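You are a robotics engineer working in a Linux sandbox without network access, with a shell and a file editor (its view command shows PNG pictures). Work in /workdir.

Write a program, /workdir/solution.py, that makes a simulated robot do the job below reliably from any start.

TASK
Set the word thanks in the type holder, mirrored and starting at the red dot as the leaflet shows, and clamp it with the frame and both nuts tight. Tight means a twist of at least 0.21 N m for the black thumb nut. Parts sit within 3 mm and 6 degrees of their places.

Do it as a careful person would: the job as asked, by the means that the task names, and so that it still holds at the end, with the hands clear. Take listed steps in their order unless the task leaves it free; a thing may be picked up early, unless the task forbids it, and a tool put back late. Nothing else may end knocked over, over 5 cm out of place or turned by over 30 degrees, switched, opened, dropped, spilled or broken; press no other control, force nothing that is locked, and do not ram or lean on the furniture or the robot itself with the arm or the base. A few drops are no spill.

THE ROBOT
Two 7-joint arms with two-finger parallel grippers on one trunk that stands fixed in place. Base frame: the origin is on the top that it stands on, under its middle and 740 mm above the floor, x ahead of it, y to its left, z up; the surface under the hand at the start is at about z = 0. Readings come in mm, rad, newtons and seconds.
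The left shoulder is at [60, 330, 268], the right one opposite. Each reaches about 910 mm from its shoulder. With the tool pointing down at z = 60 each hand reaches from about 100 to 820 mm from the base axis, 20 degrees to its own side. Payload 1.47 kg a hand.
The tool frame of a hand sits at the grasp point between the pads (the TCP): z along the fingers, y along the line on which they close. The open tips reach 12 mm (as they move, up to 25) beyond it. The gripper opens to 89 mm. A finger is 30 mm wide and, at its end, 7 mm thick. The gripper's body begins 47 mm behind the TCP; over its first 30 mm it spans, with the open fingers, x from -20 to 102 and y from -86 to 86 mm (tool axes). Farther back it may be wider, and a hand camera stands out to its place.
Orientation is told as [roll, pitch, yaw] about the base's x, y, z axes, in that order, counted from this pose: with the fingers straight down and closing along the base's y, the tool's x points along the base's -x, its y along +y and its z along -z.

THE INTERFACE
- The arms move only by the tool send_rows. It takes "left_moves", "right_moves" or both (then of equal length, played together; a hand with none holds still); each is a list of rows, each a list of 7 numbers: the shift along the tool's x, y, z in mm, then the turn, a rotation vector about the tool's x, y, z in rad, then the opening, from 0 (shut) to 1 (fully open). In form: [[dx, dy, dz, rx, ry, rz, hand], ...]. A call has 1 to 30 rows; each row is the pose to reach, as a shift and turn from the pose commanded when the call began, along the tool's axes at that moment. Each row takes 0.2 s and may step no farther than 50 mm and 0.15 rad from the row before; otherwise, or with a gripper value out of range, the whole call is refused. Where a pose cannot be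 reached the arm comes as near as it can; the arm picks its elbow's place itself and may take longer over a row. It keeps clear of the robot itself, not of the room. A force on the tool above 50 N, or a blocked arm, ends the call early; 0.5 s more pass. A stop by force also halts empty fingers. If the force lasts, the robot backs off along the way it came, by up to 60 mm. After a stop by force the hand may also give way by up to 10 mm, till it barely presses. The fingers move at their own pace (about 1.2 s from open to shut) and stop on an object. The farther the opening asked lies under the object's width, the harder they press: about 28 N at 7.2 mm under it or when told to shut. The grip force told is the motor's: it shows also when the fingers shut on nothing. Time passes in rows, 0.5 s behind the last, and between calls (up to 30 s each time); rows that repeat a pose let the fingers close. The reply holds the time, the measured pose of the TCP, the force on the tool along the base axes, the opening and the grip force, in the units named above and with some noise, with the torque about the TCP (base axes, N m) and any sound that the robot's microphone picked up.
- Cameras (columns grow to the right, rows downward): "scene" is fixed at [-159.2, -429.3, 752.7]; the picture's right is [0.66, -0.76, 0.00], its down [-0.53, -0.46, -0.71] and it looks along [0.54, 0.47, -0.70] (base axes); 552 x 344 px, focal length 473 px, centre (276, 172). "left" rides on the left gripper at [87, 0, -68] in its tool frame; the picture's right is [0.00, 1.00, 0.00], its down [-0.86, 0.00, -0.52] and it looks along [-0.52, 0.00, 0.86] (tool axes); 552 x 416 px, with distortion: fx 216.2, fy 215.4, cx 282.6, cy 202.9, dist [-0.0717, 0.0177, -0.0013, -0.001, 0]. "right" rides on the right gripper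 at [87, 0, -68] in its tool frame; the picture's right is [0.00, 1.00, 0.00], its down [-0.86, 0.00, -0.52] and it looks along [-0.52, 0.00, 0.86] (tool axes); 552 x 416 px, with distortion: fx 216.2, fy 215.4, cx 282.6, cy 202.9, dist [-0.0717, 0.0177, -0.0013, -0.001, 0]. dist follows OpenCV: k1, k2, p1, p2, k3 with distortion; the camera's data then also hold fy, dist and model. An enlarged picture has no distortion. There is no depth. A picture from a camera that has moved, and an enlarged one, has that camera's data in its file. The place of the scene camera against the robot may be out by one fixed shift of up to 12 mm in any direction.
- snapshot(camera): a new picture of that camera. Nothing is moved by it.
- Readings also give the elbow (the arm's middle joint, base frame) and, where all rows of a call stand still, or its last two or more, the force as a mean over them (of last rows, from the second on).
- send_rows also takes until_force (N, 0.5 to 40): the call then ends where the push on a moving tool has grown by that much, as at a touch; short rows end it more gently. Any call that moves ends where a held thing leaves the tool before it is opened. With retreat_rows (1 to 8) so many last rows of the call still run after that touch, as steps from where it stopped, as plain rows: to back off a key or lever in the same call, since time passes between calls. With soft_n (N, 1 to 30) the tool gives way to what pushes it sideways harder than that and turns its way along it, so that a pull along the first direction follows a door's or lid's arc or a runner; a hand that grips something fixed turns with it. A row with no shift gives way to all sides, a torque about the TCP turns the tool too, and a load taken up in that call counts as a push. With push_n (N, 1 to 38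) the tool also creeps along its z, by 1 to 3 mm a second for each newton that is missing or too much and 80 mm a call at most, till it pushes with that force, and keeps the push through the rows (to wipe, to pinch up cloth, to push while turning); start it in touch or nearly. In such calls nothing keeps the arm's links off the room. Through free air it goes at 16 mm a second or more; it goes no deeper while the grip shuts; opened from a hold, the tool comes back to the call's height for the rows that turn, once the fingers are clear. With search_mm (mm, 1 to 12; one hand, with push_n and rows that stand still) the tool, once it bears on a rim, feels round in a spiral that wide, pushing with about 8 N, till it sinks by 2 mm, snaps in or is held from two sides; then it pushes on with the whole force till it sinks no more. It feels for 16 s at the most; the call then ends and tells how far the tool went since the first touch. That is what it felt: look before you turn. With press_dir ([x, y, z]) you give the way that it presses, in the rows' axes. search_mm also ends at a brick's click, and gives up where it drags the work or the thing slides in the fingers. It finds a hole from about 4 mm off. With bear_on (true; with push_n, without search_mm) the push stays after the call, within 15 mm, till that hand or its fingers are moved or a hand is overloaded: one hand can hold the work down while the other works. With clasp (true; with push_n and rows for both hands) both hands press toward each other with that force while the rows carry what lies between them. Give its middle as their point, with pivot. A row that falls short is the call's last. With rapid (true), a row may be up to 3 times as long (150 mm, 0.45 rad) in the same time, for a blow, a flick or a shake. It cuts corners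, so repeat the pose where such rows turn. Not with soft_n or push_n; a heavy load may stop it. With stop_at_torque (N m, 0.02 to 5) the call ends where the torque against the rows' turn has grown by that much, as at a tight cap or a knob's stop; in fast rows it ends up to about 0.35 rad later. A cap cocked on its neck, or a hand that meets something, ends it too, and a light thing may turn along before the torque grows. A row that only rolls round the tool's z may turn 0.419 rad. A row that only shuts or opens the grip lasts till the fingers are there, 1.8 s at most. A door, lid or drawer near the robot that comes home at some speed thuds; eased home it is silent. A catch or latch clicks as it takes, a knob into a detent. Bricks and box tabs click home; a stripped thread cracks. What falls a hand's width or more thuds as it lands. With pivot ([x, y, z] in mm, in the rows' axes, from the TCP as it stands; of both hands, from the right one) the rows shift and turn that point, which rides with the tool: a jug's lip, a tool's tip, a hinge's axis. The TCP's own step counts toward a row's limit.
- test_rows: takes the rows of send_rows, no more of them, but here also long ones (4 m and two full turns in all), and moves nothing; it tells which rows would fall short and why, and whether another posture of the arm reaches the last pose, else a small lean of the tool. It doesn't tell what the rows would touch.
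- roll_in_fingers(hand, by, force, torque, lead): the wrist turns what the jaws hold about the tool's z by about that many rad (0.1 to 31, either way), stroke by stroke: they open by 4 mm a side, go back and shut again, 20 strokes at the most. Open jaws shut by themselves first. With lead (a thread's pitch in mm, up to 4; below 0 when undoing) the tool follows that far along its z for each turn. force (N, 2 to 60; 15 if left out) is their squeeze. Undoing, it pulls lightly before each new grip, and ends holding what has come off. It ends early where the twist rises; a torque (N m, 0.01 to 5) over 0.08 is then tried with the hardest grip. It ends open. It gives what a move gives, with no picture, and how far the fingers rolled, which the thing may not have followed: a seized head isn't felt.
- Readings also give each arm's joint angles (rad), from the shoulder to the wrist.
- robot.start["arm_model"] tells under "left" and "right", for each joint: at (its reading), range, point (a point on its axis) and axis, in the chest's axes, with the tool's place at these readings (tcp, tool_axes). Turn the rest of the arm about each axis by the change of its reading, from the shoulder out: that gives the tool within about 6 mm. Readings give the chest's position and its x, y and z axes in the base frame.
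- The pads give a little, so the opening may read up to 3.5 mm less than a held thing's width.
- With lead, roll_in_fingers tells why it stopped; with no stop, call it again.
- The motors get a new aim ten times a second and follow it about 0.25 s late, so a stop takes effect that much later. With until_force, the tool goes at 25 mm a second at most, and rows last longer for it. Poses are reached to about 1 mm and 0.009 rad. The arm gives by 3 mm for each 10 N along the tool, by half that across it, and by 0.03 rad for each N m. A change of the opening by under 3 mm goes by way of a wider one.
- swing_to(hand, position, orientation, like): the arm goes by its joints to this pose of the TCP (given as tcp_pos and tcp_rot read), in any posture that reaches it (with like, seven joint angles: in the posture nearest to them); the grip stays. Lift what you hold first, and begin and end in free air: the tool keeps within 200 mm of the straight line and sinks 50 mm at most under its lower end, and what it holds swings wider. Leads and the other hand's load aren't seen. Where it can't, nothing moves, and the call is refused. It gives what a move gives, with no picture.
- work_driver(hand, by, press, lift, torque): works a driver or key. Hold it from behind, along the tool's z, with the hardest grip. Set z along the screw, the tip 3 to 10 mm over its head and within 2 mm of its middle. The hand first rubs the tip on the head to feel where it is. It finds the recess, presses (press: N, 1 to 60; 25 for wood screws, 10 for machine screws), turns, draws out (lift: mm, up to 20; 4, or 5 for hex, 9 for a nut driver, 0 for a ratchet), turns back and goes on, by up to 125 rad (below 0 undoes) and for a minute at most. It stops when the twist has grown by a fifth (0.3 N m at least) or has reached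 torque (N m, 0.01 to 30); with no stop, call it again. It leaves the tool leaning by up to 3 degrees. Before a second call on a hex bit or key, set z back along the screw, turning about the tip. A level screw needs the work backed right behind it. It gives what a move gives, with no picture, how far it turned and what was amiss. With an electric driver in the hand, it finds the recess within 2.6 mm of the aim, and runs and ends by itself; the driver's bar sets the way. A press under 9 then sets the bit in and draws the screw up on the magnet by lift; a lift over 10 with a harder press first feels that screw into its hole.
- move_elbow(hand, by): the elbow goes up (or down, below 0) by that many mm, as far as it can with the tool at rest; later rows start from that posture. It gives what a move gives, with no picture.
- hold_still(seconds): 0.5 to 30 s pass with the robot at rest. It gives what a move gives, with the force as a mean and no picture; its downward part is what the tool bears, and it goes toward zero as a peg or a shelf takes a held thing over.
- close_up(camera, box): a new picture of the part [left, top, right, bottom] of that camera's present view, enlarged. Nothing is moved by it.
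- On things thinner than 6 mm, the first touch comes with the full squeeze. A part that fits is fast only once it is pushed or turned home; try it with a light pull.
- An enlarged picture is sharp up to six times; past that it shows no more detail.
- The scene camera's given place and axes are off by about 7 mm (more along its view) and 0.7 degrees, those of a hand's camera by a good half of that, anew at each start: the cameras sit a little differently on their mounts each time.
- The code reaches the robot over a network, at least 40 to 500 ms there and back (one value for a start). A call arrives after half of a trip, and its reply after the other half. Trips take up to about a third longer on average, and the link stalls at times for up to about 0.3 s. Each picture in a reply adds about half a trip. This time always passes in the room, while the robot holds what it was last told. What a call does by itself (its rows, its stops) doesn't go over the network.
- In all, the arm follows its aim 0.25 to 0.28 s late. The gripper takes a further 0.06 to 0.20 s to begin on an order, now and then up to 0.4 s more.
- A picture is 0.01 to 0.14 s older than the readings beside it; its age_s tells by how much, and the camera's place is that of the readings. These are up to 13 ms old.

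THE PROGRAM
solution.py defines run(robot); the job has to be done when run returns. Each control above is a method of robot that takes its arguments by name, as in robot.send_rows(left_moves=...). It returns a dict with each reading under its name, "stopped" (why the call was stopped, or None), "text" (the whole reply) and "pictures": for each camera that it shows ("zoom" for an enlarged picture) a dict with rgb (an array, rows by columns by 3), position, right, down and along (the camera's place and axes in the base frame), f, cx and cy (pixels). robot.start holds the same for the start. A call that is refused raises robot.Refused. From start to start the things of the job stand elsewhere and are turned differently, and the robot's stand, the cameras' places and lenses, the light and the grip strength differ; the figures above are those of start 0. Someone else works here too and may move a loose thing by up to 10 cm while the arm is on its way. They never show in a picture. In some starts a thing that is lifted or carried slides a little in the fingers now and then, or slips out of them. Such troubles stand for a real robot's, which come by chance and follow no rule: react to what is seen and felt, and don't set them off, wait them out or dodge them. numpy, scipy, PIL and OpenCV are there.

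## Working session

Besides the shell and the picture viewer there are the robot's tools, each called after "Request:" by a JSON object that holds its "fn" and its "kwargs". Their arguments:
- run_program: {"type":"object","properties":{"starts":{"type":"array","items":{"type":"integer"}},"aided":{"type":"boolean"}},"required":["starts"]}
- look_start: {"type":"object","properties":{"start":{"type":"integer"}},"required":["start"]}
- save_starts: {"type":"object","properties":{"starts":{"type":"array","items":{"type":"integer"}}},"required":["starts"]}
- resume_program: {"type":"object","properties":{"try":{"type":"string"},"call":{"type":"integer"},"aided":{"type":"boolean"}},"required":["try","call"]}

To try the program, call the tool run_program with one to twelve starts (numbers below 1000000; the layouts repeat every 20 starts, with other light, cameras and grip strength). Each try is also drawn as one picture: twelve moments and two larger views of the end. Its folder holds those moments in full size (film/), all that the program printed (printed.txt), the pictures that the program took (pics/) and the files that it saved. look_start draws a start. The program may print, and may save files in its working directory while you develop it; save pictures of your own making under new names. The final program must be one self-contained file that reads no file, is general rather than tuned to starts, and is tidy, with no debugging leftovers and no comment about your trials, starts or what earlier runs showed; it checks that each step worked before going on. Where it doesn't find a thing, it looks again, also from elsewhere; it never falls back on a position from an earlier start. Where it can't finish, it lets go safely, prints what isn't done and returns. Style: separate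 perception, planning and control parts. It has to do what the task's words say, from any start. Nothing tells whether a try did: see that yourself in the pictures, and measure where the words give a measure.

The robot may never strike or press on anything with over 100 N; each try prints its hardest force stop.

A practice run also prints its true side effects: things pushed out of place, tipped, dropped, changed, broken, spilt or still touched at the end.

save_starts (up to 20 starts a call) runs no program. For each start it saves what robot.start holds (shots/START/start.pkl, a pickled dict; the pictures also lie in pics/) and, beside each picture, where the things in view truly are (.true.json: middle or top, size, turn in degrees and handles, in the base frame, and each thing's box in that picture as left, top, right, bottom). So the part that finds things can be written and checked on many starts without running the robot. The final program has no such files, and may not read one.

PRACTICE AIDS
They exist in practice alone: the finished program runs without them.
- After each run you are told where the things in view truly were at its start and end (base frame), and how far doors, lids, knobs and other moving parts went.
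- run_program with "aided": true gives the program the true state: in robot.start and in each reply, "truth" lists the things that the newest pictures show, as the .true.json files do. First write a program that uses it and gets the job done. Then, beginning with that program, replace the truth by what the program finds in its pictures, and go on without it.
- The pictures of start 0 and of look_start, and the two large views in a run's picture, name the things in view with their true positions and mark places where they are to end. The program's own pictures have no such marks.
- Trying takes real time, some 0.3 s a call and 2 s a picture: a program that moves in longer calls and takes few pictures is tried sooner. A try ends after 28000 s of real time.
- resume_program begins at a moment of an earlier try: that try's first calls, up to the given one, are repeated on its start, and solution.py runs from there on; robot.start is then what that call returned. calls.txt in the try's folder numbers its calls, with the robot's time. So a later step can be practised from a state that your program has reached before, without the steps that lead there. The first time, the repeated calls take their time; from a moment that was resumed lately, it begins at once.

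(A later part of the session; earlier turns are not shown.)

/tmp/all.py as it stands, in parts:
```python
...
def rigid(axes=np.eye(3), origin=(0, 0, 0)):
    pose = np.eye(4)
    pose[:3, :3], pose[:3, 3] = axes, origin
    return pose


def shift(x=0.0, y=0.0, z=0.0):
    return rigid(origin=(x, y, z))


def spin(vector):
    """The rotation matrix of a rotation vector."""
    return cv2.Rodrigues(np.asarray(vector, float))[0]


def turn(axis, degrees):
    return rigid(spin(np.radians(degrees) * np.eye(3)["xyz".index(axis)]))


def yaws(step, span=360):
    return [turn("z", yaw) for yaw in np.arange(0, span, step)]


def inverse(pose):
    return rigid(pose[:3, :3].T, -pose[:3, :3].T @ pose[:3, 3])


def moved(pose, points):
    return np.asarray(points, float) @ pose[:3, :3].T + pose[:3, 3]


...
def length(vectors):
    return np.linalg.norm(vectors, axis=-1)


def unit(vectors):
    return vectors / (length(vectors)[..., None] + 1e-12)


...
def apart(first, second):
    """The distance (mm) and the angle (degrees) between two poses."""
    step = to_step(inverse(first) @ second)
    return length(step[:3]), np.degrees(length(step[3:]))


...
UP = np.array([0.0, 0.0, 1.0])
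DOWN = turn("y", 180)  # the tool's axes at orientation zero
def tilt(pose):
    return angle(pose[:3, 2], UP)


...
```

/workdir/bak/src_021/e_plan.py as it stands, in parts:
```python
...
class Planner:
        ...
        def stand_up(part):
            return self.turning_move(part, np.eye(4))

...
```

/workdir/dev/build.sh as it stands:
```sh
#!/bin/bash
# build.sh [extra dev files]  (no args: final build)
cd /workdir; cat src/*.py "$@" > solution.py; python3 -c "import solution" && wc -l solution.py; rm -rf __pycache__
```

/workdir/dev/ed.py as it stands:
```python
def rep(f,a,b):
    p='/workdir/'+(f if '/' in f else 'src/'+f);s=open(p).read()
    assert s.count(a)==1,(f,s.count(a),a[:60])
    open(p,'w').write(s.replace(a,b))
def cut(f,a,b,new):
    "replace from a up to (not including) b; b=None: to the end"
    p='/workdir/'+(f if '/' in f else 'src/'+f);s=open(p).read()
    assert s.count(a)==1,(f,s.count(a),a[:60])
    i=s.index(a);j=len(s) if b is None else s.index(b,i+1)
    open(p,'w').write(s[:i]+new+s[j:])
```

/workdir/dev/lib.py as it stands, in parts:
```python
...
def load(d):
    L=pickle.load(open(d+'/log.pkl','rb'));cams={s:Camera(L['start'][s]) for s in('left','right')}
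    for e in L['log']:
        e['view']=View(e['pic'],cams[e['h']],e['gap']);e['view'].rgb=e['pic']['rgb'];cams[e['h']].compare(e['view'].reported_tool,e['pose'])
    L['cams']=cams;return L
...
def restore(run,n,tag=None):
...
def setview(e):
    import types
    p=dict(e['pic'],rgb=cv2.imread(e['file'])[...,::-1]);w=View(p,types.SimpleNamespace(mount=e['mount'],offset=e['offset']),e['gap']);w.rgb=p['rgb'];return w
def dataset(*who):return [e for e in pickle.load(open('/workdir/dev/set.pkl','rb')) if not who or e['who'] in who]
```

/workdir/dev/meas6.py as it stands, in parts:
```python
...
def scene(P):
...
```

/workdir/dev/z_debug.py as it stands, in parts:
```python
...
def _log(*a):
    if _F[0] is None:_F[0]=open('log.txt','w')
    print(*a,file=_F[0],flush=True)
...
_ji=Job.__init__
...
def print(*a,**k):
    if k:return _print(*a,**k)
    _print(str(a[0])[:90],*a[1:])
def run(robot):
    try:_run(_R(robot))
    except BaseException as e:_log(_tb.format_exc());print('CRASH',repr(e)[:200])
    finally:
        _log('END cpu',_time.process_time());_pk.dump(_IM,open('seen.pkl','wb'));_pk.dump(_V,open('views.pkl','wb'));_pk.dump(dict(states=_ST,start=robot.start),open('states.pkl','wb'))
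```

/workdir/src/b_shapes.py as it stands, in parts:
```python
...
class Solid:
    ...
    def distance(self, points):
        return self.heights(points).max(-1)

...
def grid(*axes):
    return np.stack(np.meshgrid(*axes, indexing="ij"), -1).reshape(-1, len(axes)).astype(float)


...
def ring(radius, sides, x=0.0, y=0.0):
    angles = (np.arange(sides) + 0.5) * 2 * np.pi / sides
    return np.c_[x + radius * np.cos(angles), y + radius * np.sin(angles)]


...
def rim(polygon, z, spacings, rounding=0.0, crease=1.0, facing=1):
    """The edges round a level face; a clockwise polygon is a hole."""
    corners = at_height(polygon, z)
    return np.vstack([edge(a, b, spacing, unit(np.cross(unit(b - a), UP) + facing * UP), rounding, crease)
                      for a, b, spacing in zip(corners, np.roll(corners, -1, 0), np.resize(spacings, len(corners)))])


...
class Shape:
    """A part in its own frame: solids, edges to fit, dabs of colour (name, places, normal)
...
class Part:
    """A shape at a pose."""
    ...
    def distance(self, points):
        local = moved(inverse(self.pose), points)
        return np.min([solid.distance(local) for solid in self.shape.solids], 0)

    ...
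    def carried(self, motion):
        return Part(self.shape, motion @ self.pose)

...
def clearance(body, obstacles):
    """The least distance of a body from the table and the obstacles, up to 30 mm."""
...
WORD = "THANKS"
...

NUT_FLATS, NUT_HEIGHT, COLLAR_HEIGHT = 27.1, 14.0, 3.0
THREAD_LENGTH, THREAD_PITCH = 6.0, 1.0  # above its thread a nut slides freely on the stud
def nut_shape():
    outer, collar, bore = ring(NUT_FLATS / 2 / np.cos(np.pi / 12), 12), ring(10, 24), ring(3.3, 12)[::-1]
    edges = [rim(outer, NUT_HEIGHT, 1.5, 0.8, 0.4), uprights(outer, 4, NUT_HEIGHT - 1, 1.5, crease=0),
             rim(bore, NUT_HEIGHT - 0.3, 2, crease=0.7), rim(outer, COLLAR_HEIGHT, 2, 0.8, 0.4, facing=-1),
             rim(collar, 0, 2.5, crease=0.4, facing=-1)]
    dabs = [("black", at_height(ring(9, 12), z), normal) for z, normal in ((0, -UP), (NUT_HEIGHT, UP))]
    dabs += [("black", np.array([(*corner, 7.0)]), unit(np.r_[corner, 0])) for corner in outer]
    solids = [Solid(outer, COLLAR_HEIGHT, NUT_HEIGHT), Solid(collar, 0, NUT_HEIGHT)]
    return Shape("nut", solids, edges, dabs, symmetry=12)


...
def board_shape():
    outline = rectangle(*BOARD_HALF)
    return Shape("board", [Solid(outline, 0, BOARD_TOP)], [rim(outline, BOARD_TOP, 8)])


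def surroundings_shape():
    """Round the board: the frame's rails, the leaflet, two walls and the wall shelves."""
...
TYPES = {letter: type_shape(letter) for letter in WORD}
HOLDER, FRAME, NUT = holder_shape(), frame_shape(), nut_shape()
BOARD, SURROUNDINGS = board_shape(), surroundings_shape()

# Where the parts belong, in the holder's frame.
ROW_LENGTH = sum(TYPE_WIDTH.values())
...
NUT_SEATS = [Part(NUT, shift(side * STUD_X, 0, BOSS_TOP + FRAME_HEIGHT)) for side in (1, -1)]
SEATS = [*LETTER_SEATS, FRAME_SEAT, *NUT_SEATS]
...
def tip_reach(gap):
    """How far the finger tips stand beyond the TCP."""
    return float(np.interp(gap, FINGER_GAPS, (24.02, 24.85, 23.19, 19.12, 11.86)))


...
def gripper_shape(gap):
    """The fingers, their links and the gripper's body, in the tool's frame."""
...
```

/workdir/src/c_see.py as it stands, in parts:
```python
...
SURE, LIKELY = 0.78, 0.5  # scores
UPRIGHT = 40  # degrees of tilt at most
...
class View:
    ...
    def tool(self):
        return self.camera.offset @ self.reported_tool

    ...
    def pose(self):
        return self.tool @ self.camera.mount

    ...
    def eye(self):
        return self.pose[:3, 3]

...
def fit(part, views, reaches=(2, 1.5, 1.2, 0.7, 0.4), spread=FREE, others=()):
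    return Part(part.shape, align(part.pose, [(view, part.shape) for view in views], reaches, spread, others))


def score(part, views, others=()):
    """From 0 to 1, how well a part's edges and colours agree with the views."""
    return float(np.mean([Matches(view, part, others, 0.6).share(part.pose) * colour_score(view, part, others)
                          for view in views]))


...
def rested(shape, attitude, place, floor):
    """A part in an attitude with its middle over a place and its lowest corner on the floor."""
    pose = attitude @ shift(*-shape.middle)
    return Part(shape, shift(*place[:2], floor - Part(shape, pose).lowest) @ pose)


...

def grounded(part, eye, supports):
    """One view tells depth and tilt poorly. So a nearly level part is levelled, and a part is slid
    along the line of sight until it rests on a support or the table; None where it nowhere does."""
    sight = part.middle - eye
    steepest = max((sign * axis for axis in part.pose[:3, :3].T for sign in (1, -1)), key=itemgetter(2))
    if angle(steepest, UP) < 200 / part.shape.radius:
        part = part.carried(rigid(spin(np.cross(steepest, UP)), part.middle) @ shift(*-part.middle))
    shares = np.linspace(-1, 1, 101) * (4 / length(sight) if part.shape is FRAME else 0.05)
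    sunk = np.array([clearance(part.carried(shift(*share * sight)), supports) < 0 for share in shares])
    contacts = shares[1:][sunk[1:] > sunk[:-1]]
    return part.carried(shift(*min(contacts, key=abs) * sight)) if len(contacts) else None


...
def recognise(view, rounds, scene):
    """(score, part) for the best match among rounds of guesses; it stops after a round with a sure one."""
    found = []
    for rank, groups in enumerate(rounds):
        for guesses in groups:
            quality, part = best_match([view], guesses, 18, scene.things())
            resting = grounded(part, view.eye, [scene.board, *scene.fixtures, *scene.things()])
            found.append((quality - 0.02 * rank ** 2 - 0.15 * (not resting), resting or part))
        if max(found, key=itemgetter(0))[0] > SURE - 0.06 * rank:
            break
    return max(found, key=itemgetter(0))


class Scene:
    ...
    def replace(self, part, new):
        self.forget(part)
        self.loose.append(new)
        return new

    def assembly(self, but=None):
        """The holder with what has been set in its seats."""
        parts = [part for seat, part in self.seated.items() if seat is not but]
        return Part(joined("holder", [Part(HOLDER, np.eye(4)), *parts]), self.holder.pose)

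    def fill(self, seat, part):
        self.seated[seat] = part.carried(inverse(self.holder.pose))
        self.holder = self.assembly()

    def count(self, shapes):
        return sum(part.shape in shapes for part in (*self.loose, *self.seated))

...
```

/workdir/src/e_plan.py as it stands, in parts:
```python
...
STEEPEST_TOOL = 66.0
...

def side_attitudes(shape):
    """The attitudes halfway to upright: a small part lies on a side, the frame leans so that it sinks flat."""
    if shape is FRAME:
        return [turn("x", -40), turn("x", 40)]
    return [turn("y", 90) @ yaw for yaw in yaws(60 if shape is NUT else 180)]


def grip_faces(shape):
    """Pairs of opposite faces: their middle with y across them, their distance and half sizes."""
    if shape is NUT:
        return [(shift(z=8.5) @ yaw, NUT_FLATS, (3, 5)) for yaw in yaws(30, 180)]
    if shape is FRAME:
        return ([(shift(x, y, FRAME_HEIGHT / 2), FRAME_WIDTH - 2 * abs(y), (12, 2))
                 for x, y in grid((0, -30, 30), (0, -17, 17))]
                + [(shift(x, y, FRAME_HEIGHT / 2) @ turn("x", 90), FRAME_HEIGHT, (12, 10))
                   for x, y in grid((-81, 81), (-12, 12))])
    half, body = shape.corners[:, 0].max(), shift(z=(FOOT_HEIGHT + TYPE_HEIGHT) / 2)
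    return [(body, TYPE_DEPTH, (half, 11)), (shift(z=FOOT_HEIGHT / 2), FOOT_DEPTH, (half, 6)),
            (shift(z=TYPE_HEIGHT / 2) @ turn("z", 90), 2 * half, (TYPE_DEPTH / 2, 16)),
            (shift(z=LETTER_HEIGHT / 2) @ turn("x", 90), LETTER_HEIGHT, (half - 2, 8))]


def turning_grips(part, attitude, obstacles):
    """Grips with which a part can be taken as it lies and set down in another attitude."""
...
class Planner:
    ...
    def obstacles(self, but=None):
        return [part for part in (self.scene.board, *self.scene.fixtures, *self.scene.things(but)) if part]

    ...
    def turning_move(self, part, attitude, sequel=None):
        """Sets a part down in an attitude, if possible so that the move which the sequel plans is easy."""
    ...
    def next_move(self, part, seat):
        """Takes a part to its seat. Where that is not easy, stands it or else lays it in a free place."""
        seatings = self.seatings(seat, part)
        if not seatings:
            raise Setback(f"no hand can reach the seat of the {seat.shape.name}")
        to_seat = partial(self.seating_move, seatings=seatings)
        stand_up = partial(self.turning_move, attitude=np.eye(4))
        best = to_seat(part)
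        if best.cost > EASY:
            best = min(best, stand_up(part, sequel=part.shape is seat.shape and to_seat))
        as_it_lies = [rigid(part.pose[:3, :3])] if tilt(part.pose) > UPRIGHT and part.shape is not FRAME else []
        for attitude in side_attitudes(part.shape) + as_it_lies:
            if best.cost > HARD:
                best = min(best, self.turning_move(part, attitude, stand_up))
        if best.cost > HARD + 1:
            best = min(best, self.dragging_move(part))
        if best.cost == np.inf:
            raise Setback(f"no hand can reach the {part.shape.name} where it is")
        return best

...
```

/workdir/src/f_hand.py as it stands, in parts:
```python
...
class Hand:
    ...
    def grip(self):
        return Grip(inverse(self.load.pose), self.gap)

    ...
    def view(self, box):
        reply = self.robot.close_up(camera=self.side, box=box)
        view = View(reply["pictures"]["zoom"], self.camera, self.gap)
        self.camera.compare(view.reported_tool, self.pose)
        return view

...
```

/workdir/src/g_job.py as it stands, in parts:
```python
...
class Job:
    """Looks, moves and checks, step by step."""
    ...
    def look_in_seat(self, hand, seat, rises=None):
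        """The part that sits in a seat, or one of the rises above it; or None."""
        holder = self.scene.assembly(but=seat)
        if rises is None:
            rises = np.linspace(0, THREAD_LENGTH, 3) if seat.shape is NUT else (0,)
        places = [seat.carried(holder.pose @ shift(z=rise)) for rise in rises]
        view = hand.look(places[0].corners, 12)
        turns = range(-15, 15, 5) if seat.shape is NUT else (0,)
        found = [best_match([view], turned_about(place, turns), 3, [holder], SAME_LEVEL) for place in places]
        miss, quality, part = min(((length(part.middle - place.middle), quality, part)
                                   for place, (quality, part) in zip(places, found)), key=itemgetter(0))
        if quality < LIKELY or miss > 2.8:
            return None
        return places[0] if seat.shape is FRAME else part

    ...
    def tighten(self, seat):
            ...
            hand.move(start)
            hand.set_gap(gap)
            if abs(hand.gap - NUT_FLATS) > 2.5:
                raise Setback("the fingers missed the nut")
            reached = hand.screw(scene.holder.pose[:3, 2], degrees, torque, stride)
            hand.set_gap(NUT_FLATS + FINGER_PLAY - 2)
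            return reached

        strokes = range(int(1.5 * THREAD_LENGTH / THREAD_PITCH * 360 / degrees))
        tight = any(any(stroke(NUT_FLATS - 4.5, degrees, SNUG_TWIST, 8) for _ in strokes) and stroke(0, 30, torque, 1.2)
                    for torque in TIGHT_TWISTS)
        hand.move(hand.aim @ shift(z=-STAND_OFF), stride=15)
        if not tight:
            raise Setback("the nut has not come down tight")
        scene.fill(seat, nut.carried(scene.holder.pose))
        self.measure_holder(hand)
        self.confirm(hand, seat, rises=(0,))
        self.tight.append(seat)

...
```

View /workdir/dev/m.png

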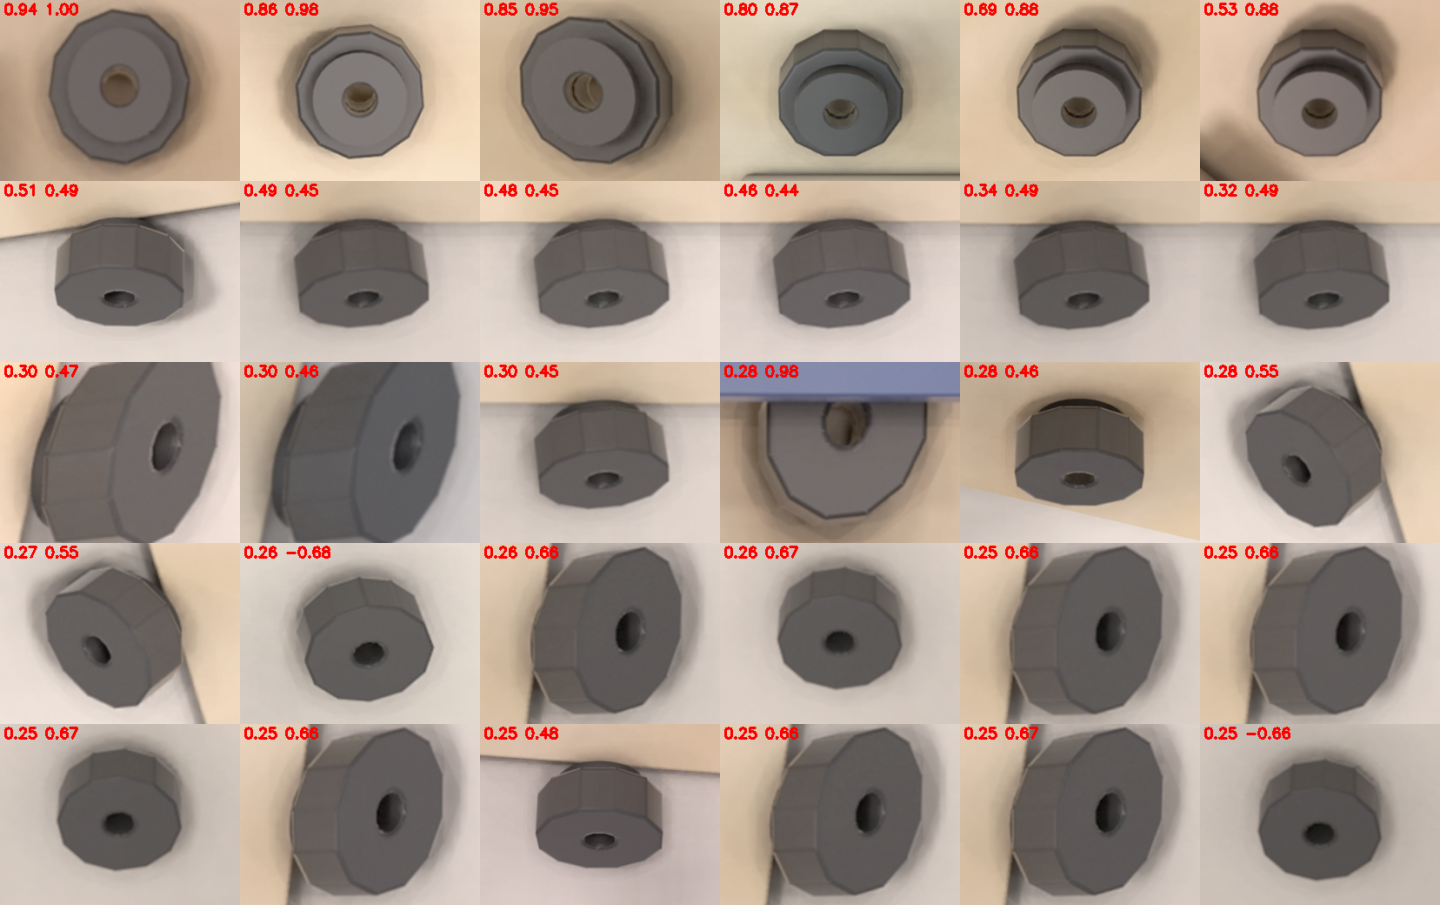

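```bash
cd /workdir; cat dev/ed.py; python3 - <<'E'
exec(open('/workdir/dev/ed.py').read())
rep('b_shapes.py','''BOARD, SURROUNDINGS = board_shape(), surroundings_shape()
''','''BOARD, SURROUNDINGS = board_shape(), surroundings_shape()
COLLAR = Shape("collar", [], [rim(ring(COLLAR_RADIUS, 24), 0, 1.5, facing=-1)])
''')
rep('b_shapes.py','NUT_FLATS, NUT_HEIGHT, COLLAR_HEIGHT = 27.1, 14.0, 3.0','NUT_FLATS, NUT_HEIGHT, COLLAR_RADIUS, COLLAR_HEIGHT = 27.1, 14.0, 10.0, 3.0')
rep('b_shapes.py','12), ring(10, 24), ring(3.3','12), ring(COLLAR_RADIUS, 24), ring(3.3')
rep('c_see.py','''def grounded(part, eye, supports):''','''def right_way_round(view, part):
    """A nut and its overturned double have the same outline; the rim of the collar tells them apart."""
    facing = unit(view.eye - part.middle) @ part.pose[:3, 2]
    if part.shape is not NUT or abs(facing) < 0.6:
        return part
    double = fit(Part(NUT, part.pose @ shift(z=NUT_HEIGHT + COLLAR_HEIGHT) @ turn("x", 180)), [view])
    top_first, collar_first = (part, double) if facing > 0 else (double, part)
    return collar_first if score(Part(COLLAR, collar_first.pose), [view]) > 0.4 else top_first


def grounded(part, eye, supports):''')
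rep('c_see.py','''            resting = grounded(part, view.eye,''','''            part = right_way_round(view, part)
            resting = grounded(part, view.eye,''')
rep('c_see.py','''    def count(self, shapes):''','''    def doubt(self, seat):
        """Takes a seat as empty until it has been looked at again."""
        del self.seated[seat]
        self.holder = self.assembly()

    def count(self, shapes):''')
rep('g_job.py','if quality < LIKELY or miss > 2.8:','if quality < LIKELY or miss > 2.8 or right_way_round(view, part) is not part:')
rep('g_job.py','strokes = range(int(1.5 * THREAD_LENGTH / THREAD_PITCH * 360 / degrees))','strokes = iter(range(int(2 * THREAD_LENGTH / THREAD_PITCH * 360 / degrees)))')
rep('g_job.py','''        if not tight:
''','''        if not tight:
            scene.doubt(seat)
''')
E
cat > dev/t_flip.py <<'E'
from lib import *
D=[e for e in dataset('look_in_seat','sees_seated','sees') if e['name']=='nut' and e['q']>.5]
R=[]
for e in D:
    v=setview(e);p=Part(NUT,e['pose']);c=unit(v.eye-p.middle)@p.pose[:3,2]
    t=fit(Part(NUT,p.pose@shift(z=17)@turn('x',180)),[v])
    R.append((score(Part(COLLAR,t.pose),[v]),c,e['q'],e))
R.sort(key=lambda r:-r[0])
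for r in R[:25]:print('%.2f c %.2f q %.2f'%r[:3],r[3]['run'],r[3]['n'],r[3]['who'],r[3]['err'])
E
cd dev; python3 t_flip.py; sed -n 540,552p ../runs/036_start88/calls.txt | cut -c1-150; grep -E "^54[4-8] " ../runs/036_start88/log.txt | cut -c1-150
```

```text
def rep(f,a,b):
    p='/workdir/'+(f if '/' in f else 'src/'+f);s=open(p).read()
    assert s.count(a)==1,(f,s.count(a),a[:60])
    open(p,'w').write(s.replace(a,b))
def cut(f,a,b,new):
    "replace from a up to (not including) b; b=None: to the end"
    p='/workdir/'+(f if '/' in f else 'src/'+f);s=open(p).read()
    assert s.count(a)==1,(f,s.count(a),a[:60])
    i=s.index(a);j=len(s) if b is None else s.index(b,i+1)
    open(p,'w').write(s[:i]+new+s[j:])
0.83 c 0.91 q 0.65 036_start88 587 look_in_seat [-0.3 -0.3 -0.1]
0.83 c 0.91 q 0.55 036_start88 587 look_in_seat [ 1.1 -1.4  2.9]
0.71 c 0.81 q 0.90 036_start88 569 sees None
0.63 c 0.79 q 0.89 032_start64 927 sees None
0.57 c 0.79 q 0.88 032_start66 988 sees None
0.29 c 0.75 q 0.86 036_start62 533 sees None
0.28 c 0.33 q 0.73 033_start82 676 sees None
0.28 c 0.71 q 0.86 036_start89 438 sees None
0.26 c 0.78 q 0.67 025_start53 552 sees None
0.26 c 0.78 q 0.67 025_start53 360 sees None
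0.25 c 0.78 q 0.65 025_start53 506 sees None
0.25 c 0.78 q 0.75 025_start54 573 sees None
0.25 c 0.78 q 0.66 025_start53 1316 sees None
0.24 c 0.79 q 0.65 033_start82 442 sees None
0.24 c 0.80 q 0.87 025_start56 410 sees None
0.24 c 0.79 q 0.66 025_start53 600 sees None
0.24 c 0.78 q 0.65 025_start53 410 sees None
0.24 c 0.78 q 0.65 025_start53 460 sees None
0.23 c 0.79 q 0.90 036_start96 534 sees None
0.23 c 0.80 q 0.87 025_start45 647 sees None
0.23 c 0.80 q 0.87 025_start45 555 sees None
0.23 c 0.79 q 0.82 025_start45 840 sees None
0.23 c 0.79 q 0.88 025_start45 601 sees None
0.23 c 0.80 q 0.89 036_start62 562 sees None
0.23 c 0.79 q 0.64 025_start56 278 sees None
540 967.9 s hold_still
541 969.2 s send_rows
542 970.5 s send_rows
543 975.6 s send_rows
544 978.0 s send_rows
545 979.5 s send_rows
546 980.8 s send_rows
547 981.7 s send_rows
548 983.6 s send_rows
549 986.2 s swing_to
550 988.1 s send_rows
551 992.0 s swing_to
552 993.2 s hold_still
544 978 follow<travel r [345.2 -23.4  80.4] F [-0.5 -0.7 -1.2] Tz 0.01 gap 26.6 28.3  
544 SETBACK inject nut [-157.6   15.9   50.1]
545 TRUTH black thumb nut [359. -53.  15.] yaw -110.0 tilt 180
545 980 follow<travel r [345.3 -23.4  80.3] F [-0.2  0.3  0.8] Tz 0.0 gap 30.5 0.1  
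546 981 follow<travel r [345.3 -23.4  80.3] F [-0.1 -0.3 -0.4] Tz 0.03 gap 15.2 0.0  
547 982 follow<travel r [345.3 -23.4  80.4] F [0.3 0.2 0.4] Tz 0.0 gap 15.2 0.0  
547 SETBACK the nut has slipped out of the fingers
548 984 move<let_go r [345.6 -22.8 126.1] F [-0.2 -0.4  0.6] Tz -0.01 gap 15.2 0.1  
```

```bash
cd /workdir; cat > dev/z_resume.py <<'E'


# ---- resume from a dumped state (development) ----
import glob as _gl
def _jinit(s,r):
    _J[0]=s;now=r.start;best=None
    for f in _gl.glob('/workdir/runs/%s/states.pkl'%open('/workdir/dev/resume.txt').read().strip()):
        D=_pk.load(open(f,'rb'))
        for S in D['states']:
            d=sum(length(np.array(h['reading'][sd+'_tcp_pos'])-now[sd+'_tcp_pos']) for h,sd in zip(S['hands'],('left','right')))
            if best is None or d<best[0]:best=(d,D,S,f)
    d,D,S,f=best;_log('resumed',f,S['n'],S['tag'],d);r.start=D['start'];_ji(s,r);_N[0]=S['n']
    SH={x.name:x for x in[*TYPES.values(),NUT,FRAME,HOLDER,BOARD]};P=lambda p:p and Part(SH[p[0]],p[1])
    sc=s.scene;sc.board=P(S['board']);sc.holder=P(S['holder']);sc.loose=[P(p) for p in S['loose']]
    for k,p in S['seated']:sc.fill(SEATS[k],P(p).carried(sc.holder.pose))
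    s.tight=[q for q in NUT_SEATS if q in sc.seated and sc.seated[q].pose[2,3]<30]
    V=_pk.load(open(f.replace('states','views'),'rb'))
    for h,e,v in zip(s.hands,S['hands'],V[4:6]):
        h.aim,h.load,h.opening,h.reading=e['aim'],P(e['load']),e['opening'],dict(now,text='');h.camera.mount=v['mount'];h.camera.offset=v['offset']
Job.__init__=_jinit
E
echo 036_start88 > dev/resume.txt; dev/build.sh dev/z_debug.py dev/z_resume.py
```

```text
2251 solution.py
```

Request:
{"fn": "resume_program", "kwargs": {"try": "036_start88", "call": 547, "aided": true}}

```text
start 88: the program ran to its end; ended at 3233 s after 1308 calls; force stops 0; side effects: none; picture: runs/037_start88/film.png
truly, at the start (base frame, mm): type holder middle [289.0, 126.0, 30.0], turned 117.0 degrees; letter t type middle [327.0, 288.0, 25.0], turned 19.0 degrees; letter h type middle [281.0, -37.0, 25.0], turned 86.0 degrees; letter a type middle [276.0, 291.0, 25.0], turned 28.0 degrees; letter n type middle [176.0, -251.0, 17.0], turned -105.0 degrees; letter k type middle [403.0, 332.0, 25.0], turned 81.0 degrees; letter s type middle [279.0, 375.0, 25.0], turned -157.0 degrees; blue clamp frame middle [453.0, 105.0, 21.0], turned -89.0 degrees; black thumb nut middle [405.0, -116.0, 15.0], turned 40.0 degrees; black thumb nut middle [337.0, -266.0, 7.0], turned -118.0 degrees; type project board middle [368.0, 104.0, 9.0], turned -89.0 degrees; leaflet middle [640.0, 64.0, 133.0], turned -89.0 degrees
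truly, at the end (base frame, mm): type holder middle [288.0, 126.0, 30.0], turned 117.0 degrees; letter t type middle [264.0, 173.0, 37.0], turned 117.0 degrees; letter h type middle [273.0, 154.0, 37.0], turned 117.0 degrees; letter a type middle [284.0, 133.0, 37.0], turned 117.0 degrees; letter n type middle [294.0, 114.0, 37.0], turned 117.0 degrees; letter k type middle [303.0, 96.0, 37.0], turned 117.0 degrees; letter s type middle [312.0, 80.0, 37.0], turned 117.0 degrees; blue clamp frame middle [288.0, 126.0, 34.0], turned -63.0 degrees; black thumb nut middle [243.0, 215.0, 44.0], turned 83.0 degrees; black thumb nut middle [399.0, -155.0, 15.0], turned -108.0 degrees
Setback: the nut could not be taken.
Setback: the nut could not be taken.
Setback: the nut could not be taken.
Setback: the nut could not be taken.
Not done: the nut is not in its place; a nut is not tight.
```

```bash
cd /workdir; grep -E "SEE inspect|PLAN|SETB|TRUTH|SEE measure_load" runs/037_start88/log.txt | cut -c1-220 | head -60
```

```text
548 TRUTH black thumb nut [359. -53.  15.] yaw -110.0 tilt 180
560 PLAN nut [355.2 -53.   14.9] right cost 4.00 w 27.1 weak 0.33 tooltilt 0 (array([ 398.3, -154.8,   22. ]), 180) cpu 11.1
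566   SEE inspect nut 0.89 [357.8 -52.1  21.9 175.8  38.7   0. ] tilt 180.0 cpu 0.1 ('err', array([-1.2,  0.9, -0.1]))
577   SEE measure_load nut 0.80 [  0.5   0.1  12.7  46.2 172.6   0.6] tilt 178.6 cpu 0.5 ('err', array([-0.5,  0.7, -0.8]))
581 TRUTH black thumb nut [ 399. -155.   15.] yaw -110.0 tilt 180
584   SEE inspect nut 0.89 [ 397.9 -153.9   22.  -175.7  -39.2   -0. ] tilt 180.0 cpu 0.1 ('err', array([-1.1,  1.1,  0. ]))
584 PLAN nut [ 397.9 -153.9   15. ] right cost 4.00 w 27.1 weak 0.33 tooltilt 0 (array([ 398.3, -154.8,   22. ]), 180) cpu 10.5
589   SEE inspect nut 0.89 [ 398.1 -154.    22.  -175.7  -39.2    0. ] tilt 180.0 cpu 0.1 ('err', array([-0.9,  1. , -0. ]))
599   SEE measure_load nut 0.81 [  0.3   0.1  12.8  46.4 173.    0.4] tilt 179.1 cpu 0.4 ('err', array([0. , 0.4, 0. ]))
606   SEE inspect nut 0.89 [ 398.1 -154.5   22.  -175.8  -38.9   -0. ] tilt 180.0 cpu 0.1 ('err', array([-0.9,  0.5, -0. ]))
606 PLAN nut [ 398.1 -154.5   15. ] right cost 4.00 w 27.1 weak 0.33 tooltilt 0 (array([ 398.3, -154.8,   22. ]), 180) cpu 10.1
611   SEE inspect nut 0.88 [ 397.7 -154.7   21.9 -179.8    7.8   -0. ] tilt 180.0 cpu 0.1 ('err', array([-1.3,  0.3, -0.1]))
623   SEE measure_load nut 0.84 [  1.1   0.   12.8  46.3 172.8   0.4] tilt 178.9 cpu 0.5 ('err', array([-0.2, -0.2, -0. ]))
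630   SEE inspect nut 0.89 [ 397.8 -154.4   21.9 -179.8    8.     0. ] tilt 180.0 cpu 0.1 ('err', array([-1.2,  0.6, -0.1]))
630 PLAN nut [ 397.8 -154.4   14.9] right cost 4.00 w 27.1 weak 0.33 tooltilt 0 (array([ 398.3, -154.8,   22. ]), 180) cpu 11.8
635   SEE inspect nut 0.88 [ 397.6 -154.3   21.9 -175.8  -38.8   -0. ] tilt 180.0 cpu 0.1 ('err', array([-1.4,  0.7, -0.1]))
645   SEE measure_load nut 0.84 [  1.1   0.1  13.   46.3 173.    0.4] tilt 179.0 cpu 0.4 ('err', array([-0. ,  0.2,  0.1]))
652   SEE inspect nut 0.89 [ 397.7 -154.2   21.9 -179.8    8.    -0. ] tilt 180.0 cpu 0.1 ('err', array([-1.3, -0.2, -0.1]))
652 PLAN nut [ 397.7 -154.2   14.9] right cost 4.00 w 27.1 weak 0.33 tooltilt 0 (array([ 398.3, -154.8,   22. ]), 180) cpu 9.0
657   SEE inspect nut 0.89 [ 397.7 -154.1   21.9  179.8   -8.1    0. ] tilt 180.0 cpu 0.1 ('err', array([-1.3, -0.1, -0.1]))
667   SEE measure_load nut 0.83 [  0.7   0.1  12.7  46.4 173.1   0.3] tilt 179.2 cpu 0.4 ('err', array([-0.2,  0. , -0.3]))
674   SEE inspect nut 0.89 [ 397.6 -154.3   21.9 -175.7  -39.     0. ] tilt 180.0 cpu 0.1 ('err', array([-1.4, -0.3, -0.1]))
674 PLAN nut [ 397.6 -154.3   14.9] right cost 4.00 w 27.1 weak 0.33 tooltilt 0 (array([ 398.3, -154.8,   22. ]), 180) cpu 9.0
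679   SEE inspect nut 0.89 [ 397.6 -154.2   21.9  179.8   -8.1   -0. ] tilt 180.0 cpu 0.1 ('err', array([-1.4, -0.2, -0.1]))
689   SEE measure_load nut 0.84 [  0.8   0.1  13.1  46.3 172.9   0.4] tilt 179.0 cpu 0.4 ('err', array([ 0.1,  0.2, -0.4]))
696   SEE inspect nut 0.89 [ 397.5 -154.4   21.9  175.9   38.4   -0. ] tilt 180.0 cpu 0.1 ('err', array([-1.5,  0.6, -0.1]))
696 PLAN nut [ 397.5 -154.4   14.9] right cost 4.00 w 27.1 weak 0.33 tooltilt 0 (array([ 398.3, -154.8,   22. ]), 180) cpu 8.8
701   SEE inspect nut 0.88 [ 397.5 -154.6   22.  -179.8    8.1    0. ] tilt 180.0 cpu 0.1 ('err', array([-1.5,  0.4, -0. ]))
711   SEE measure_load nut 0.82 [  0.6   0.   12.8  46.3 173.    0.4] tilt 179.0 cpu 0.4 ('err', array([-0.4,  0.5, -0.3]))
718   SEE inspect nut 0.89 [ 397.8 -154.4   21.9 -175.9  -38.2   -0. ] tilt 180.0 cpu 0.1 ('err', array([-1.2,  0.6, -0.1]))
718 PLAN nut [ 397.8 -154.4   14.9] right cost 4.00 w 27.1 weak 0.33 tooltilt 0 (array([ 398.3, -154.8,   22. ]), 180) cpu 11.4
723   SEE inspect nut 0.89 [ 397.7 -154.4   21.9 -179.8    8.7    0. ] tilt 180.0 cpu 0.1 ('err', array([-1.3,  0.6, -0.1]))
733   SEE measure_load nut 0.82 [  1.    0.1  12.9  46.4 173.2   0.3] tilt 179.2 cpu 0.5 ('err', array([-0.8,  0. , -0.5]))
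740   SEE inspect nut 0.89 [ 397.3 -154.3   21.9 -175.9  -38.3    0. ] tilt 180.0 cpu 0.1 ('err', array([-1.7, -0.3, -0.1]))
740 PLAN nut [ 397.3 -154.3   14.9] right cost 4.00 w 27.1 weak 0.33 tooltilt 0 (array([ 398.3, -154.8,   22. ]), 180) cpu 9.1
745   SEE inspect nut 0.89 [ 397.3 -154.3   22.   179.8   -8.6    0. ] tilt 180.0 cpu 0.1 ('err', array([-1.7, -0.3, -0. ]))
755   SEE measure_load nut 0.83 [  0.9   0.1  13.2  46.3 172.8   0.5] tilt 178.9 cpu 0.4 ('err', array([-0.3,  0.2, -0.1]))
762   SEE inspect nut 0.89 [ 397.6 -154.4   21.9  179.8   -8.6    0. ] tilt 180.0 cpu 0.1 ('err', array([-1.4,  0.6, -0.1]))
762 PLAN nut [ 397.6 -154.4   14.9] right cost 4.00 w 27.1 weak 0.33 tooltilt 0 (array([ 398.3, -154.8,   22. ]), 180) cpu 8.6
767   SEE inspect nut 0.89 [ 397.6 -154.4   21.9  179.8   -8.8    0. ] tilt 180.0 cpu 0.1 ('err', array([-1.4,  0.6, -0.1]))
777   SEE measure_load nut 0.82 [  0.7   0.1  12.7  46.4 173.    0.4] tilt 179.1 cpu 0.3 ('err', array([-0.6,  0.1, -0.2]))
784   SEE inspect nut 0.88 [ 397.2 -154.6   21.9 -175.7  -39.1   -0. ] tilt 180.0 cpu 0.1 ('err', array([-0.8,  0.4, -0.1]))
784 PLAN nut [ 397.2 -154.6   14.9] right cost 4.00 w 27.1 weak 0.33 tooltilt 0 (array([ 398.3, -154.8,   22. ]), 180) cpu 8.8
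789   SEE inspect nut 0.89 [ 397.2 -154.5   22.  -179.8    7.7    0. ] tilt 180.0 cpu 0.1 ('err', array([-0.8,  0.5,  0. ]))
801   SEE measure_load nut 0.84 [  1.1   0.   13.1  46.4 173.1   0.3] tilt 179.1 cpu 0.4 ('err', array([-0.3, -0.4,  0.4]))
808   SEE inspect nut 0.88 [ 397.9 -154.5   22.  -175.8  -38.9    0. ] tilt 180.0 cpu 0.1 ('err', array([-1.1, -0.5,  0. ]))
808 PLAN nut [ 397.9 -154.5   15. ] right cost 4.00 w 27.1 weak 0.33 tooltilt 0 (array([ 398.3, -154.8,   22. ]), 180) cpu 9.6
813   SEE inspect nut 0.88 [ 397.6 -154.4   21.9 -175.7  -39.2    0. ] tilt 180.0 cpu 0.1 ('err', array([-1.4, -0.4, -0.1]))
823   SEE measure_load nut 0.80 [  0.4   0.1  12.7  46.3 172.8   0.5] tilt 178.8 cpu 0.4 ('err', array([-0.7, -0.1, -0.4]))
830   SEE inspect nut 0.89 [ 397.9 -154.4   21.9 -175.8  -38.9    0. ] tilt 180.0 cpu 0.1 ('err', array([-1.1,  0.6, -0.1]))
830 PLAN nut [ 397.9 -154.4   14.9] right cost 4.00 w 27.1 weak 0.33 tooltilt 0 (array([ 398.3, -154.8,   22. ]), 180) cpu 9.8
835   SEE inspect nut 0.89 [ 398.2 -154.5   21.9 -179.8    8.     0. ] tilt 180.0 cpu 0.1 ('err', array([-0.8,  0.5, -0.1]))
845   SEE measure_load nut 0.80 [  0.6   0.1  12.4  46.4 173.    0.4] tilt 179.1 cpu 0.4 ('err', array([-0.4, -0.3, -0.4]))
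852   SEE inspect nut 0.89 [ 397.3 -154.4   21.9  179.8   -7.8    0. ] tilt 180.0 cpu 0.1 ('err', array([-0.7, -0.4, -0.1]))
852 PLAN nut [ 397.3 -154.4   14.9] right cost 4.00 w 27.1 weak 0.33 tooltilt 0 (array([ 398.3, -154.8,   22. ]), 180) cpu 10.5
857   SEE inspect nut 0.88 [ 397.4 -154.4   21.9  175.7   39.2    0. ] tilt 180.0 cpu 0.1 ('err', array([-0.6, -0.4, -0.1]))
869   SEE measure_load nut 0.82 [  0.2   0.   12.7  46.4 173.1   0.3] tilt 179.1 cpu 0.4 ('err', array([-1. ,  0.6, -0.1]))
876   SEE inspect nut 0.89 [ 397.6 -154.6   21.9 -179.9    7.6    0. ] tilt 180.0 cpu 0.1 ('err', array([-1.4,  0.4, -0.1]))
876 SETBACK the nut could not be taken
889 PLAN nut [ 399.  -159.2   15. ] right cost 4.00 w 27.1 weak 0.33 tooltilt 0 (array([ 398.3, -154.8,   22. ]), 180) cpu 9.7
```

```bash
cd /workdir/dev; cat > t_nutflip.py <<'E'
from lib import *
import time
j,S=restore('037_start88',584,'plan');P=j.planner;part=S['part'];seat=SEATS[S['seat']]
for a in side_attitudes(NUT):
    g=list(turning_grips(part,a,P.obstacles(part)));print(len(g),[(round(tilt(part.pose@x.tool@DOWN)),round(x.weakness,2)) for x in g])
    lying=rested(NUT,a,part.middle,8)
    g=list(turning_grips(lying,np.eye(4),P.obstacles(part)));print('  up',len(g),[(round(tilt(lying.pose@x.tool@DOWN)),round(x.weakness,2)) for x in g], lying.middle)
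E
python3 t_nutflip.py
```

```text
Traceback (most recent call last):
  File "/workdir/dev/t_nutflip.py", line 3, in <module>
    j,S=restore('037_start88',584,'plan');P=j.planner;part=S['part'];seat=SEATS[S['seat']]
        ~~~~~~~^^^^^^^^^^^^^^^^^^^^^^^^^^
  File "/workdir/dev/lib.py", line 56, in restore
    j=Job(types.SimpleNamespace(start=D['start'],Refused=KeyError));sc=j.scene;sc.board=P(S['board']);sc.holder=P(S['holder']);sc.loose=[P(p) for p in S['loose']]
  File "/workdir/src/g_job.py", line 24, in __init__
    self.hands = [Hand(robot, side) for side in ("left", "right")]
                  ~~~~^^^^^^^^^^^^^
  File "/workdir/src/f_hand.py", line 26, in __init__
    self.camera = Camera(start["pictures"][side])
                         ~~~~~~~~~~~~~~~~~^^^^^^
KeyError: 'left'
```

```bash
cd /workdir/dev; sed -i 's/_pk.dump(dict(states=_ST,start=robot.start)/_pk.dump(dict(states=_ST,start=_J[0].robot.start)/' z_debug.py; echo '_LIMIT=600;MOST_SETBACKS=2' >> z_resume.py; python3 - <<'E'
import pickle
D=pickle.load(open('../runs/037_start88/states.pkl','rb'));D['start']=pickle.load(open('../runs/036_start88/states.pkl','rb'))['start'];pickle.dump(D,open('../runs/037_start88/states.pkl','wb'))
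E
python3 t_nutflip.py
```

```text
0 []
  up 0 [] [ 397.92 -153.87   21.55]
0 []
  up 0 [] [ 397.92 -153.87   21.55]
0 []
  up 0 [] [ 397.92 -153.87   21.55]
0 []
  up 0 [] [ 397.92 -153.87   21.55]
0 []
  up 0 [] [ 397.92 -153.87   21.55]
0 []
  up 0 [] [ 397.92 -153.87   21.55]
```

```bash
cd /workdir/dev; cat > t_nutflip2.py <<'E'
from lib import *
j,S=restore('037_start88',584,'plan');P=j.planner;part=S['part'];seat=SEATS[S['seat']]
attitude=np.eye(4);obstacles=P.obstacles(part);part=rested(NUT,side_attitudes(NUT)[0],part.middle,8)
ground=2.5
for middle, width, (half_x, half_z) in grip_faces(part.shape)[:1]:
        face = moved(middle, grid(np.linspace(-half_x, half_x, 9), [0], np.linspace(-half_z, half_z, 9)))
        fingers = Shape("fingers", gripper_shape(width + 7).solids[:4])
        for roll in np.arange(0, 360, 7.5):
            tool = middle @ turn("y", roll)
            if max(tilt(pose @ tool @ DOWN) for pose in (part.pose, attitude)) > STEEPEST_TOOL:
                continue
            print('roll',roll);options=[]
            for aside, depth in grid(np.arange(-16, 17, 4), np.arange(-6, 13)):
                pose = tool @ shift(aside, 0, depth - tip_reach(width))
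                x, _, z = moved(inverse(pose), face).T
                options.append((np.mean((abs(x) < 14) & (z < tip_reach(width) - 1)) - abs(aside) / 400, pose))
            for cover, pose in sorted(options, key=lambda option: -option[0]):
                points = moved(pose, fingers.cloud)
                if moved(attitude, points)[:, 2].min() > ground:
                    print(cover,moved(part.pose, points)[:, 2].min(),Part(fingers, pose).distance(part.shape.cloud).min(),clearance(Part(fingers, part.pose @ pose), obstacles));break
print(abs(NUT.cloud).max(0))
E
python3 t_nutflip2.py
```

```text
roll 120.0
0.661358024691358 3.663186425658221 3.4999999999998916 -3.649455412981403
roll 127.5
0.6737037037037037 0.9440263177615087 3.4999999999998916 -3.8237441261928655
roll 135.0
0.624320987654321 -0.7154530861903261 3.4999999999998916 -3.0416169222022256
roll 142.5
0.6860493827160493 -3.3960791839875526 3.4999999999998934 -3.797168074882175
roll 150.0
0.7107407407407407 -4.942764169400405 3.4999999999998916 -4.942764169400405
[13.55 13.55 14.  ]
```

```bash
cd /workdir; python3 - <<'E'
exec(open('/workdir/dev/ed.py').read())
cut('e_plan.py','def side_attitudes(shape):','def grip_faces','''def standing_attitude(part):
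    """Upright. A fallen nut is too small for the fingers to turn it all the way, so it is left to sink upright."""
    if part.shape is not NUT or tilt(part.pose) < UPRIGHT:
        return np.eye(4)
    return rigid(spin(unit(np.cross(part.pose[:3, 2], UP)) * np.radians(tilt(part.pose) - 25)) @ part.pose[:3, :3])


def side_attitudes(shape):
    """The attitudes halfway to upright: a small part comes to lie on a side, the frame leans so that it sinks flat."""
    if shape is FRAME:
        return [turn("x", -40), turn("x", 40)]
    if shape is NUT:
        return [turn("y", 100) @ yaw for yaw in yaws(60)]
    return [turn("y", 90) @ yaw for yaw in yaws(180)]


''')
rep('e_plan.py','''        seatings = self.seatings(seat, part)
        if not seatings:''','''        def stand_up(thing, sequel=None):
            return self.turning_move(thing, standing_attitude(thing), sequel)

        seatings = self.seatings(seat, part)
        if not seatings:''')
rep('e_plan.py','''        stand_up = partial(self.turning_move, attitude=np.eye(4))
''','')
E
cd dev; cat > t_falls.py <<'E'
from lib import *
import time
def chain_(j,part,seat):
    P=j.planner;sc=j.scene;out=[]
    for k in range(5):
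        sc.loose=[part];t=time.time()
        try:m=P.next_move(part,seat)
        except Setback as e:out.append(str(e));break
        out.append('%s c%.1f w%.0f weak%.2f tt%.0f->%s %.0fs'%(m.hand.side[0],m.cost,m.grip.width,m.grip.weakness,tilt(part.pose@m.grip.tool@DOWN),'seat' if m.goal is None else '%.0f(tt%.0f)'%(tilt(m.goal),tilt(m.goal@m.grip.tool@DOWN)),time.time()-t))
        if m.goal is None:break
        part=Part(part.shape,m.goal);T=tilt(m.goal)
        if part.shape is NUT and T>1 and T<170:
            part=rested(NUT,rigid(spin(unit(np.cross(part.pose[:3,2],UP))*np.radians(T-90*round(T/90)))@part.pose[:3,:3]),part.middle,8)
    return out
if __name__=='__main__':
  j,S=restore('037_start88',584,'plan')
  if sys.argv[1]=='nut':
    for place,a in [((398,-154),turn('x',180)),((359,-53),turn('z',17)@turn('x',180)),((300,300),turn('z',70)@turn('x',90)),((350,-100),turn('z',10)@turn('x',90)),((350,-100),turn('z',100)@turn('x',90))]:
        print(place,chain_(j,rested(NUT,a,place,8),SEATS[8]),flush=True)
  else:
    for s in list(j.scene.seated):j.scene.doubt(s)
    for k in (0,1,5):
        for a in (turn('x',103),turn('x',180)):
            print(WORD[k],tilt(a),chain_(j,rested(SEATS[k].shape,turn('z',40+50*k)@a,(350,-100),8),SEATS[k]),flush=True)
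E
(timeout 280 python3 t_falls.py nut > o1.txt 2>&1 &) ; timeout 280 python3 t_falls.py let; sleep 5; cat o1.txt
```

```text
T 103.0 ['r c3.0 w18 weak0.30 tt2->103(tt2) 6s', 'l c2.5 w18 weak0.65 tt58->0(tt45) 1s', 'l c1.1 w22 weak0.00 tt0->seat 0s']
T 180.0 ['l c2.6 w32 weak0.47 tt30->90(tt60) 6s', 'l c2.1 w22 weak0.81 tt30->0(tt60) 1s', 'l c0.7 w22 weak0.00 tt0->seat 0s']
H 103.0 ['r c2.9 w35 weak0.79 tt61->90(tt30) 8s', 'r c2.4 w22 weak0.75 tt30->0(tt60) 2s', 'r c0.6 w22 weak0.00 tt0->seat 1s']
H 180.0 ['r c2.7 w32 weak0.38 tt30->90(tt60) 5s', 'r c2.2 w22 weak0.71 tt37->0(tt53) 2s', 'r c0.7 w22 weak0.00 tt0->seat 1s']
S 103.0 ['r c3.0 w16 weak0.30 tt2->103(tt2) 10s', 'r c2.5 w16 weak0.65 tt58->0(tt45) 2s', 'l c0.5 w22 weak0.00 tt0->seat 1s']
S 180.0 ['r c2.8 w32 weak0.49 tt30->90(tt60) 4s', 'r c2.3 w22 weak0.74 tt45->0(tt45) 2s', 'l c0.5 w22 weak0.00 tt0->seat 1s']
(398, -154) ['l c2.4 w27 weak0.79 tt15->100(tt65) 11s', 'l c2.3 w27 weak0.02 tt0->25(tt65) 5s', 'l c0.7 w27 weak0.00 tt0->seat 5s']
(359, -53) ['l c2.3 w27 weak0.79 tt15->100(tt65) 13s', 'l c2.3 w27 weak0.02 tt0->25(tt65) 6s', 'l c0.7 w27 weak0.00 tt0->seat 4s']
(300, 300) ['l c2.2 w27 weak0.02 tt8->25(tt57) 5s', 'r c1.0 w27 weak0.00 tt0->seat 5s']
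```

```bash
cd /workdir; sleep 15; cat dev/o1.txt | tail -2; dev/build.sh dev/z_debug.py dev/z_resume.py
```

```text
(350, -100) ['r c2.1 w27 weak0.02 tt0->25(tt65) 5s', 'r c0.7 w27 weak0.00 tt0->seat 4s']
(350, -100) ['r c2.1 w27 weak0.02 tt0->25(tt65) 5s', 'r c0.7 w27 weak0.00 tt0->seat 3s']
2263 solution.py
```

Request:
{"fn": "resume_program", "kwargs": {"try": "036_start88", "call": 547, "aided": true}}

```text
start 88: the program ran to its end; ended at 1149 s after 76 calls; force stops 0; side effects: none; picture: runs/038_start88/film.png
truly, at the start (base frame, mm): type holder middle [289.0, 126.0, 30.0], turned 117.0 degrees; letter t type middle [327.0, 288.0, 25.0], turned 19.0 degrees; letter h type middle [281.0, -37.0, 25.0], turned 86.0 degrees; letter a type middle [276.0, 291.0, 25.0], turned 28.0 degrees; letter n type middle [176.0, -251.0, 17.0], turned -105.0 degrees; letter k type middle [403.0, 332.0, 25.0], turned 81.0 degrees; letter s type middle [279.0, 375.0, 25.0], turned -157.0 degrees; blue clamp frame middle [453.0, 105.0, 21.0], turned -89.0 degrees; black thumb nut middle [405.0, -116.0, 15.0], turned 40.0 degrees; black thumb nut middle [337.0, -266.0, 7.0], turned -118.0 degrees; type project board middle [368.0, 104.0, 9.0], turned -89.0 degrees; leaflet middle [640.0, 64.0, 133.0], turned -89.0 degrees
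truly, at the end (base frame, mm): type holder middle [288.0, 126.0, 30.0], turned 117.0 degrees; letter t type middle [264.0, 173.0, 37.0], turned 117.0 degrees; letter h type middle [273.0, 154.0, 37.0], turned 117.0 degrees; letter a type middle [284.0, 133.0, 37.0], turned 117.0 degrees; letter n type middle [294.0, 114.0, 37.0], turned 117.0 degrees; letter k type middle [303.0, 96.0, 37.0], turned 117.0 degrees; letter s type middle [312.0, 80.0, 37.0], turned 117.0 degrees; blue clamp frame middle [288.0, 126.0, 34.0], turned -63.0 degrees; black thumb nut middle [243.0, 215.0, 44.0], turned 83.0 degrees; black thumb nut middle [359.0, -98.0, 15.0], turned -135.0 degrees; leaflet middle [640.0, 64.0, 133.0], turned -89.0 degrees; type project board middle [368.0, 104.0, 9.0], turned -89.0 degrees
Setback: no free way for the right hand.
Setback: no free way for the right hand.
Not done: the nut is not in its place; a nut is not tight.
```

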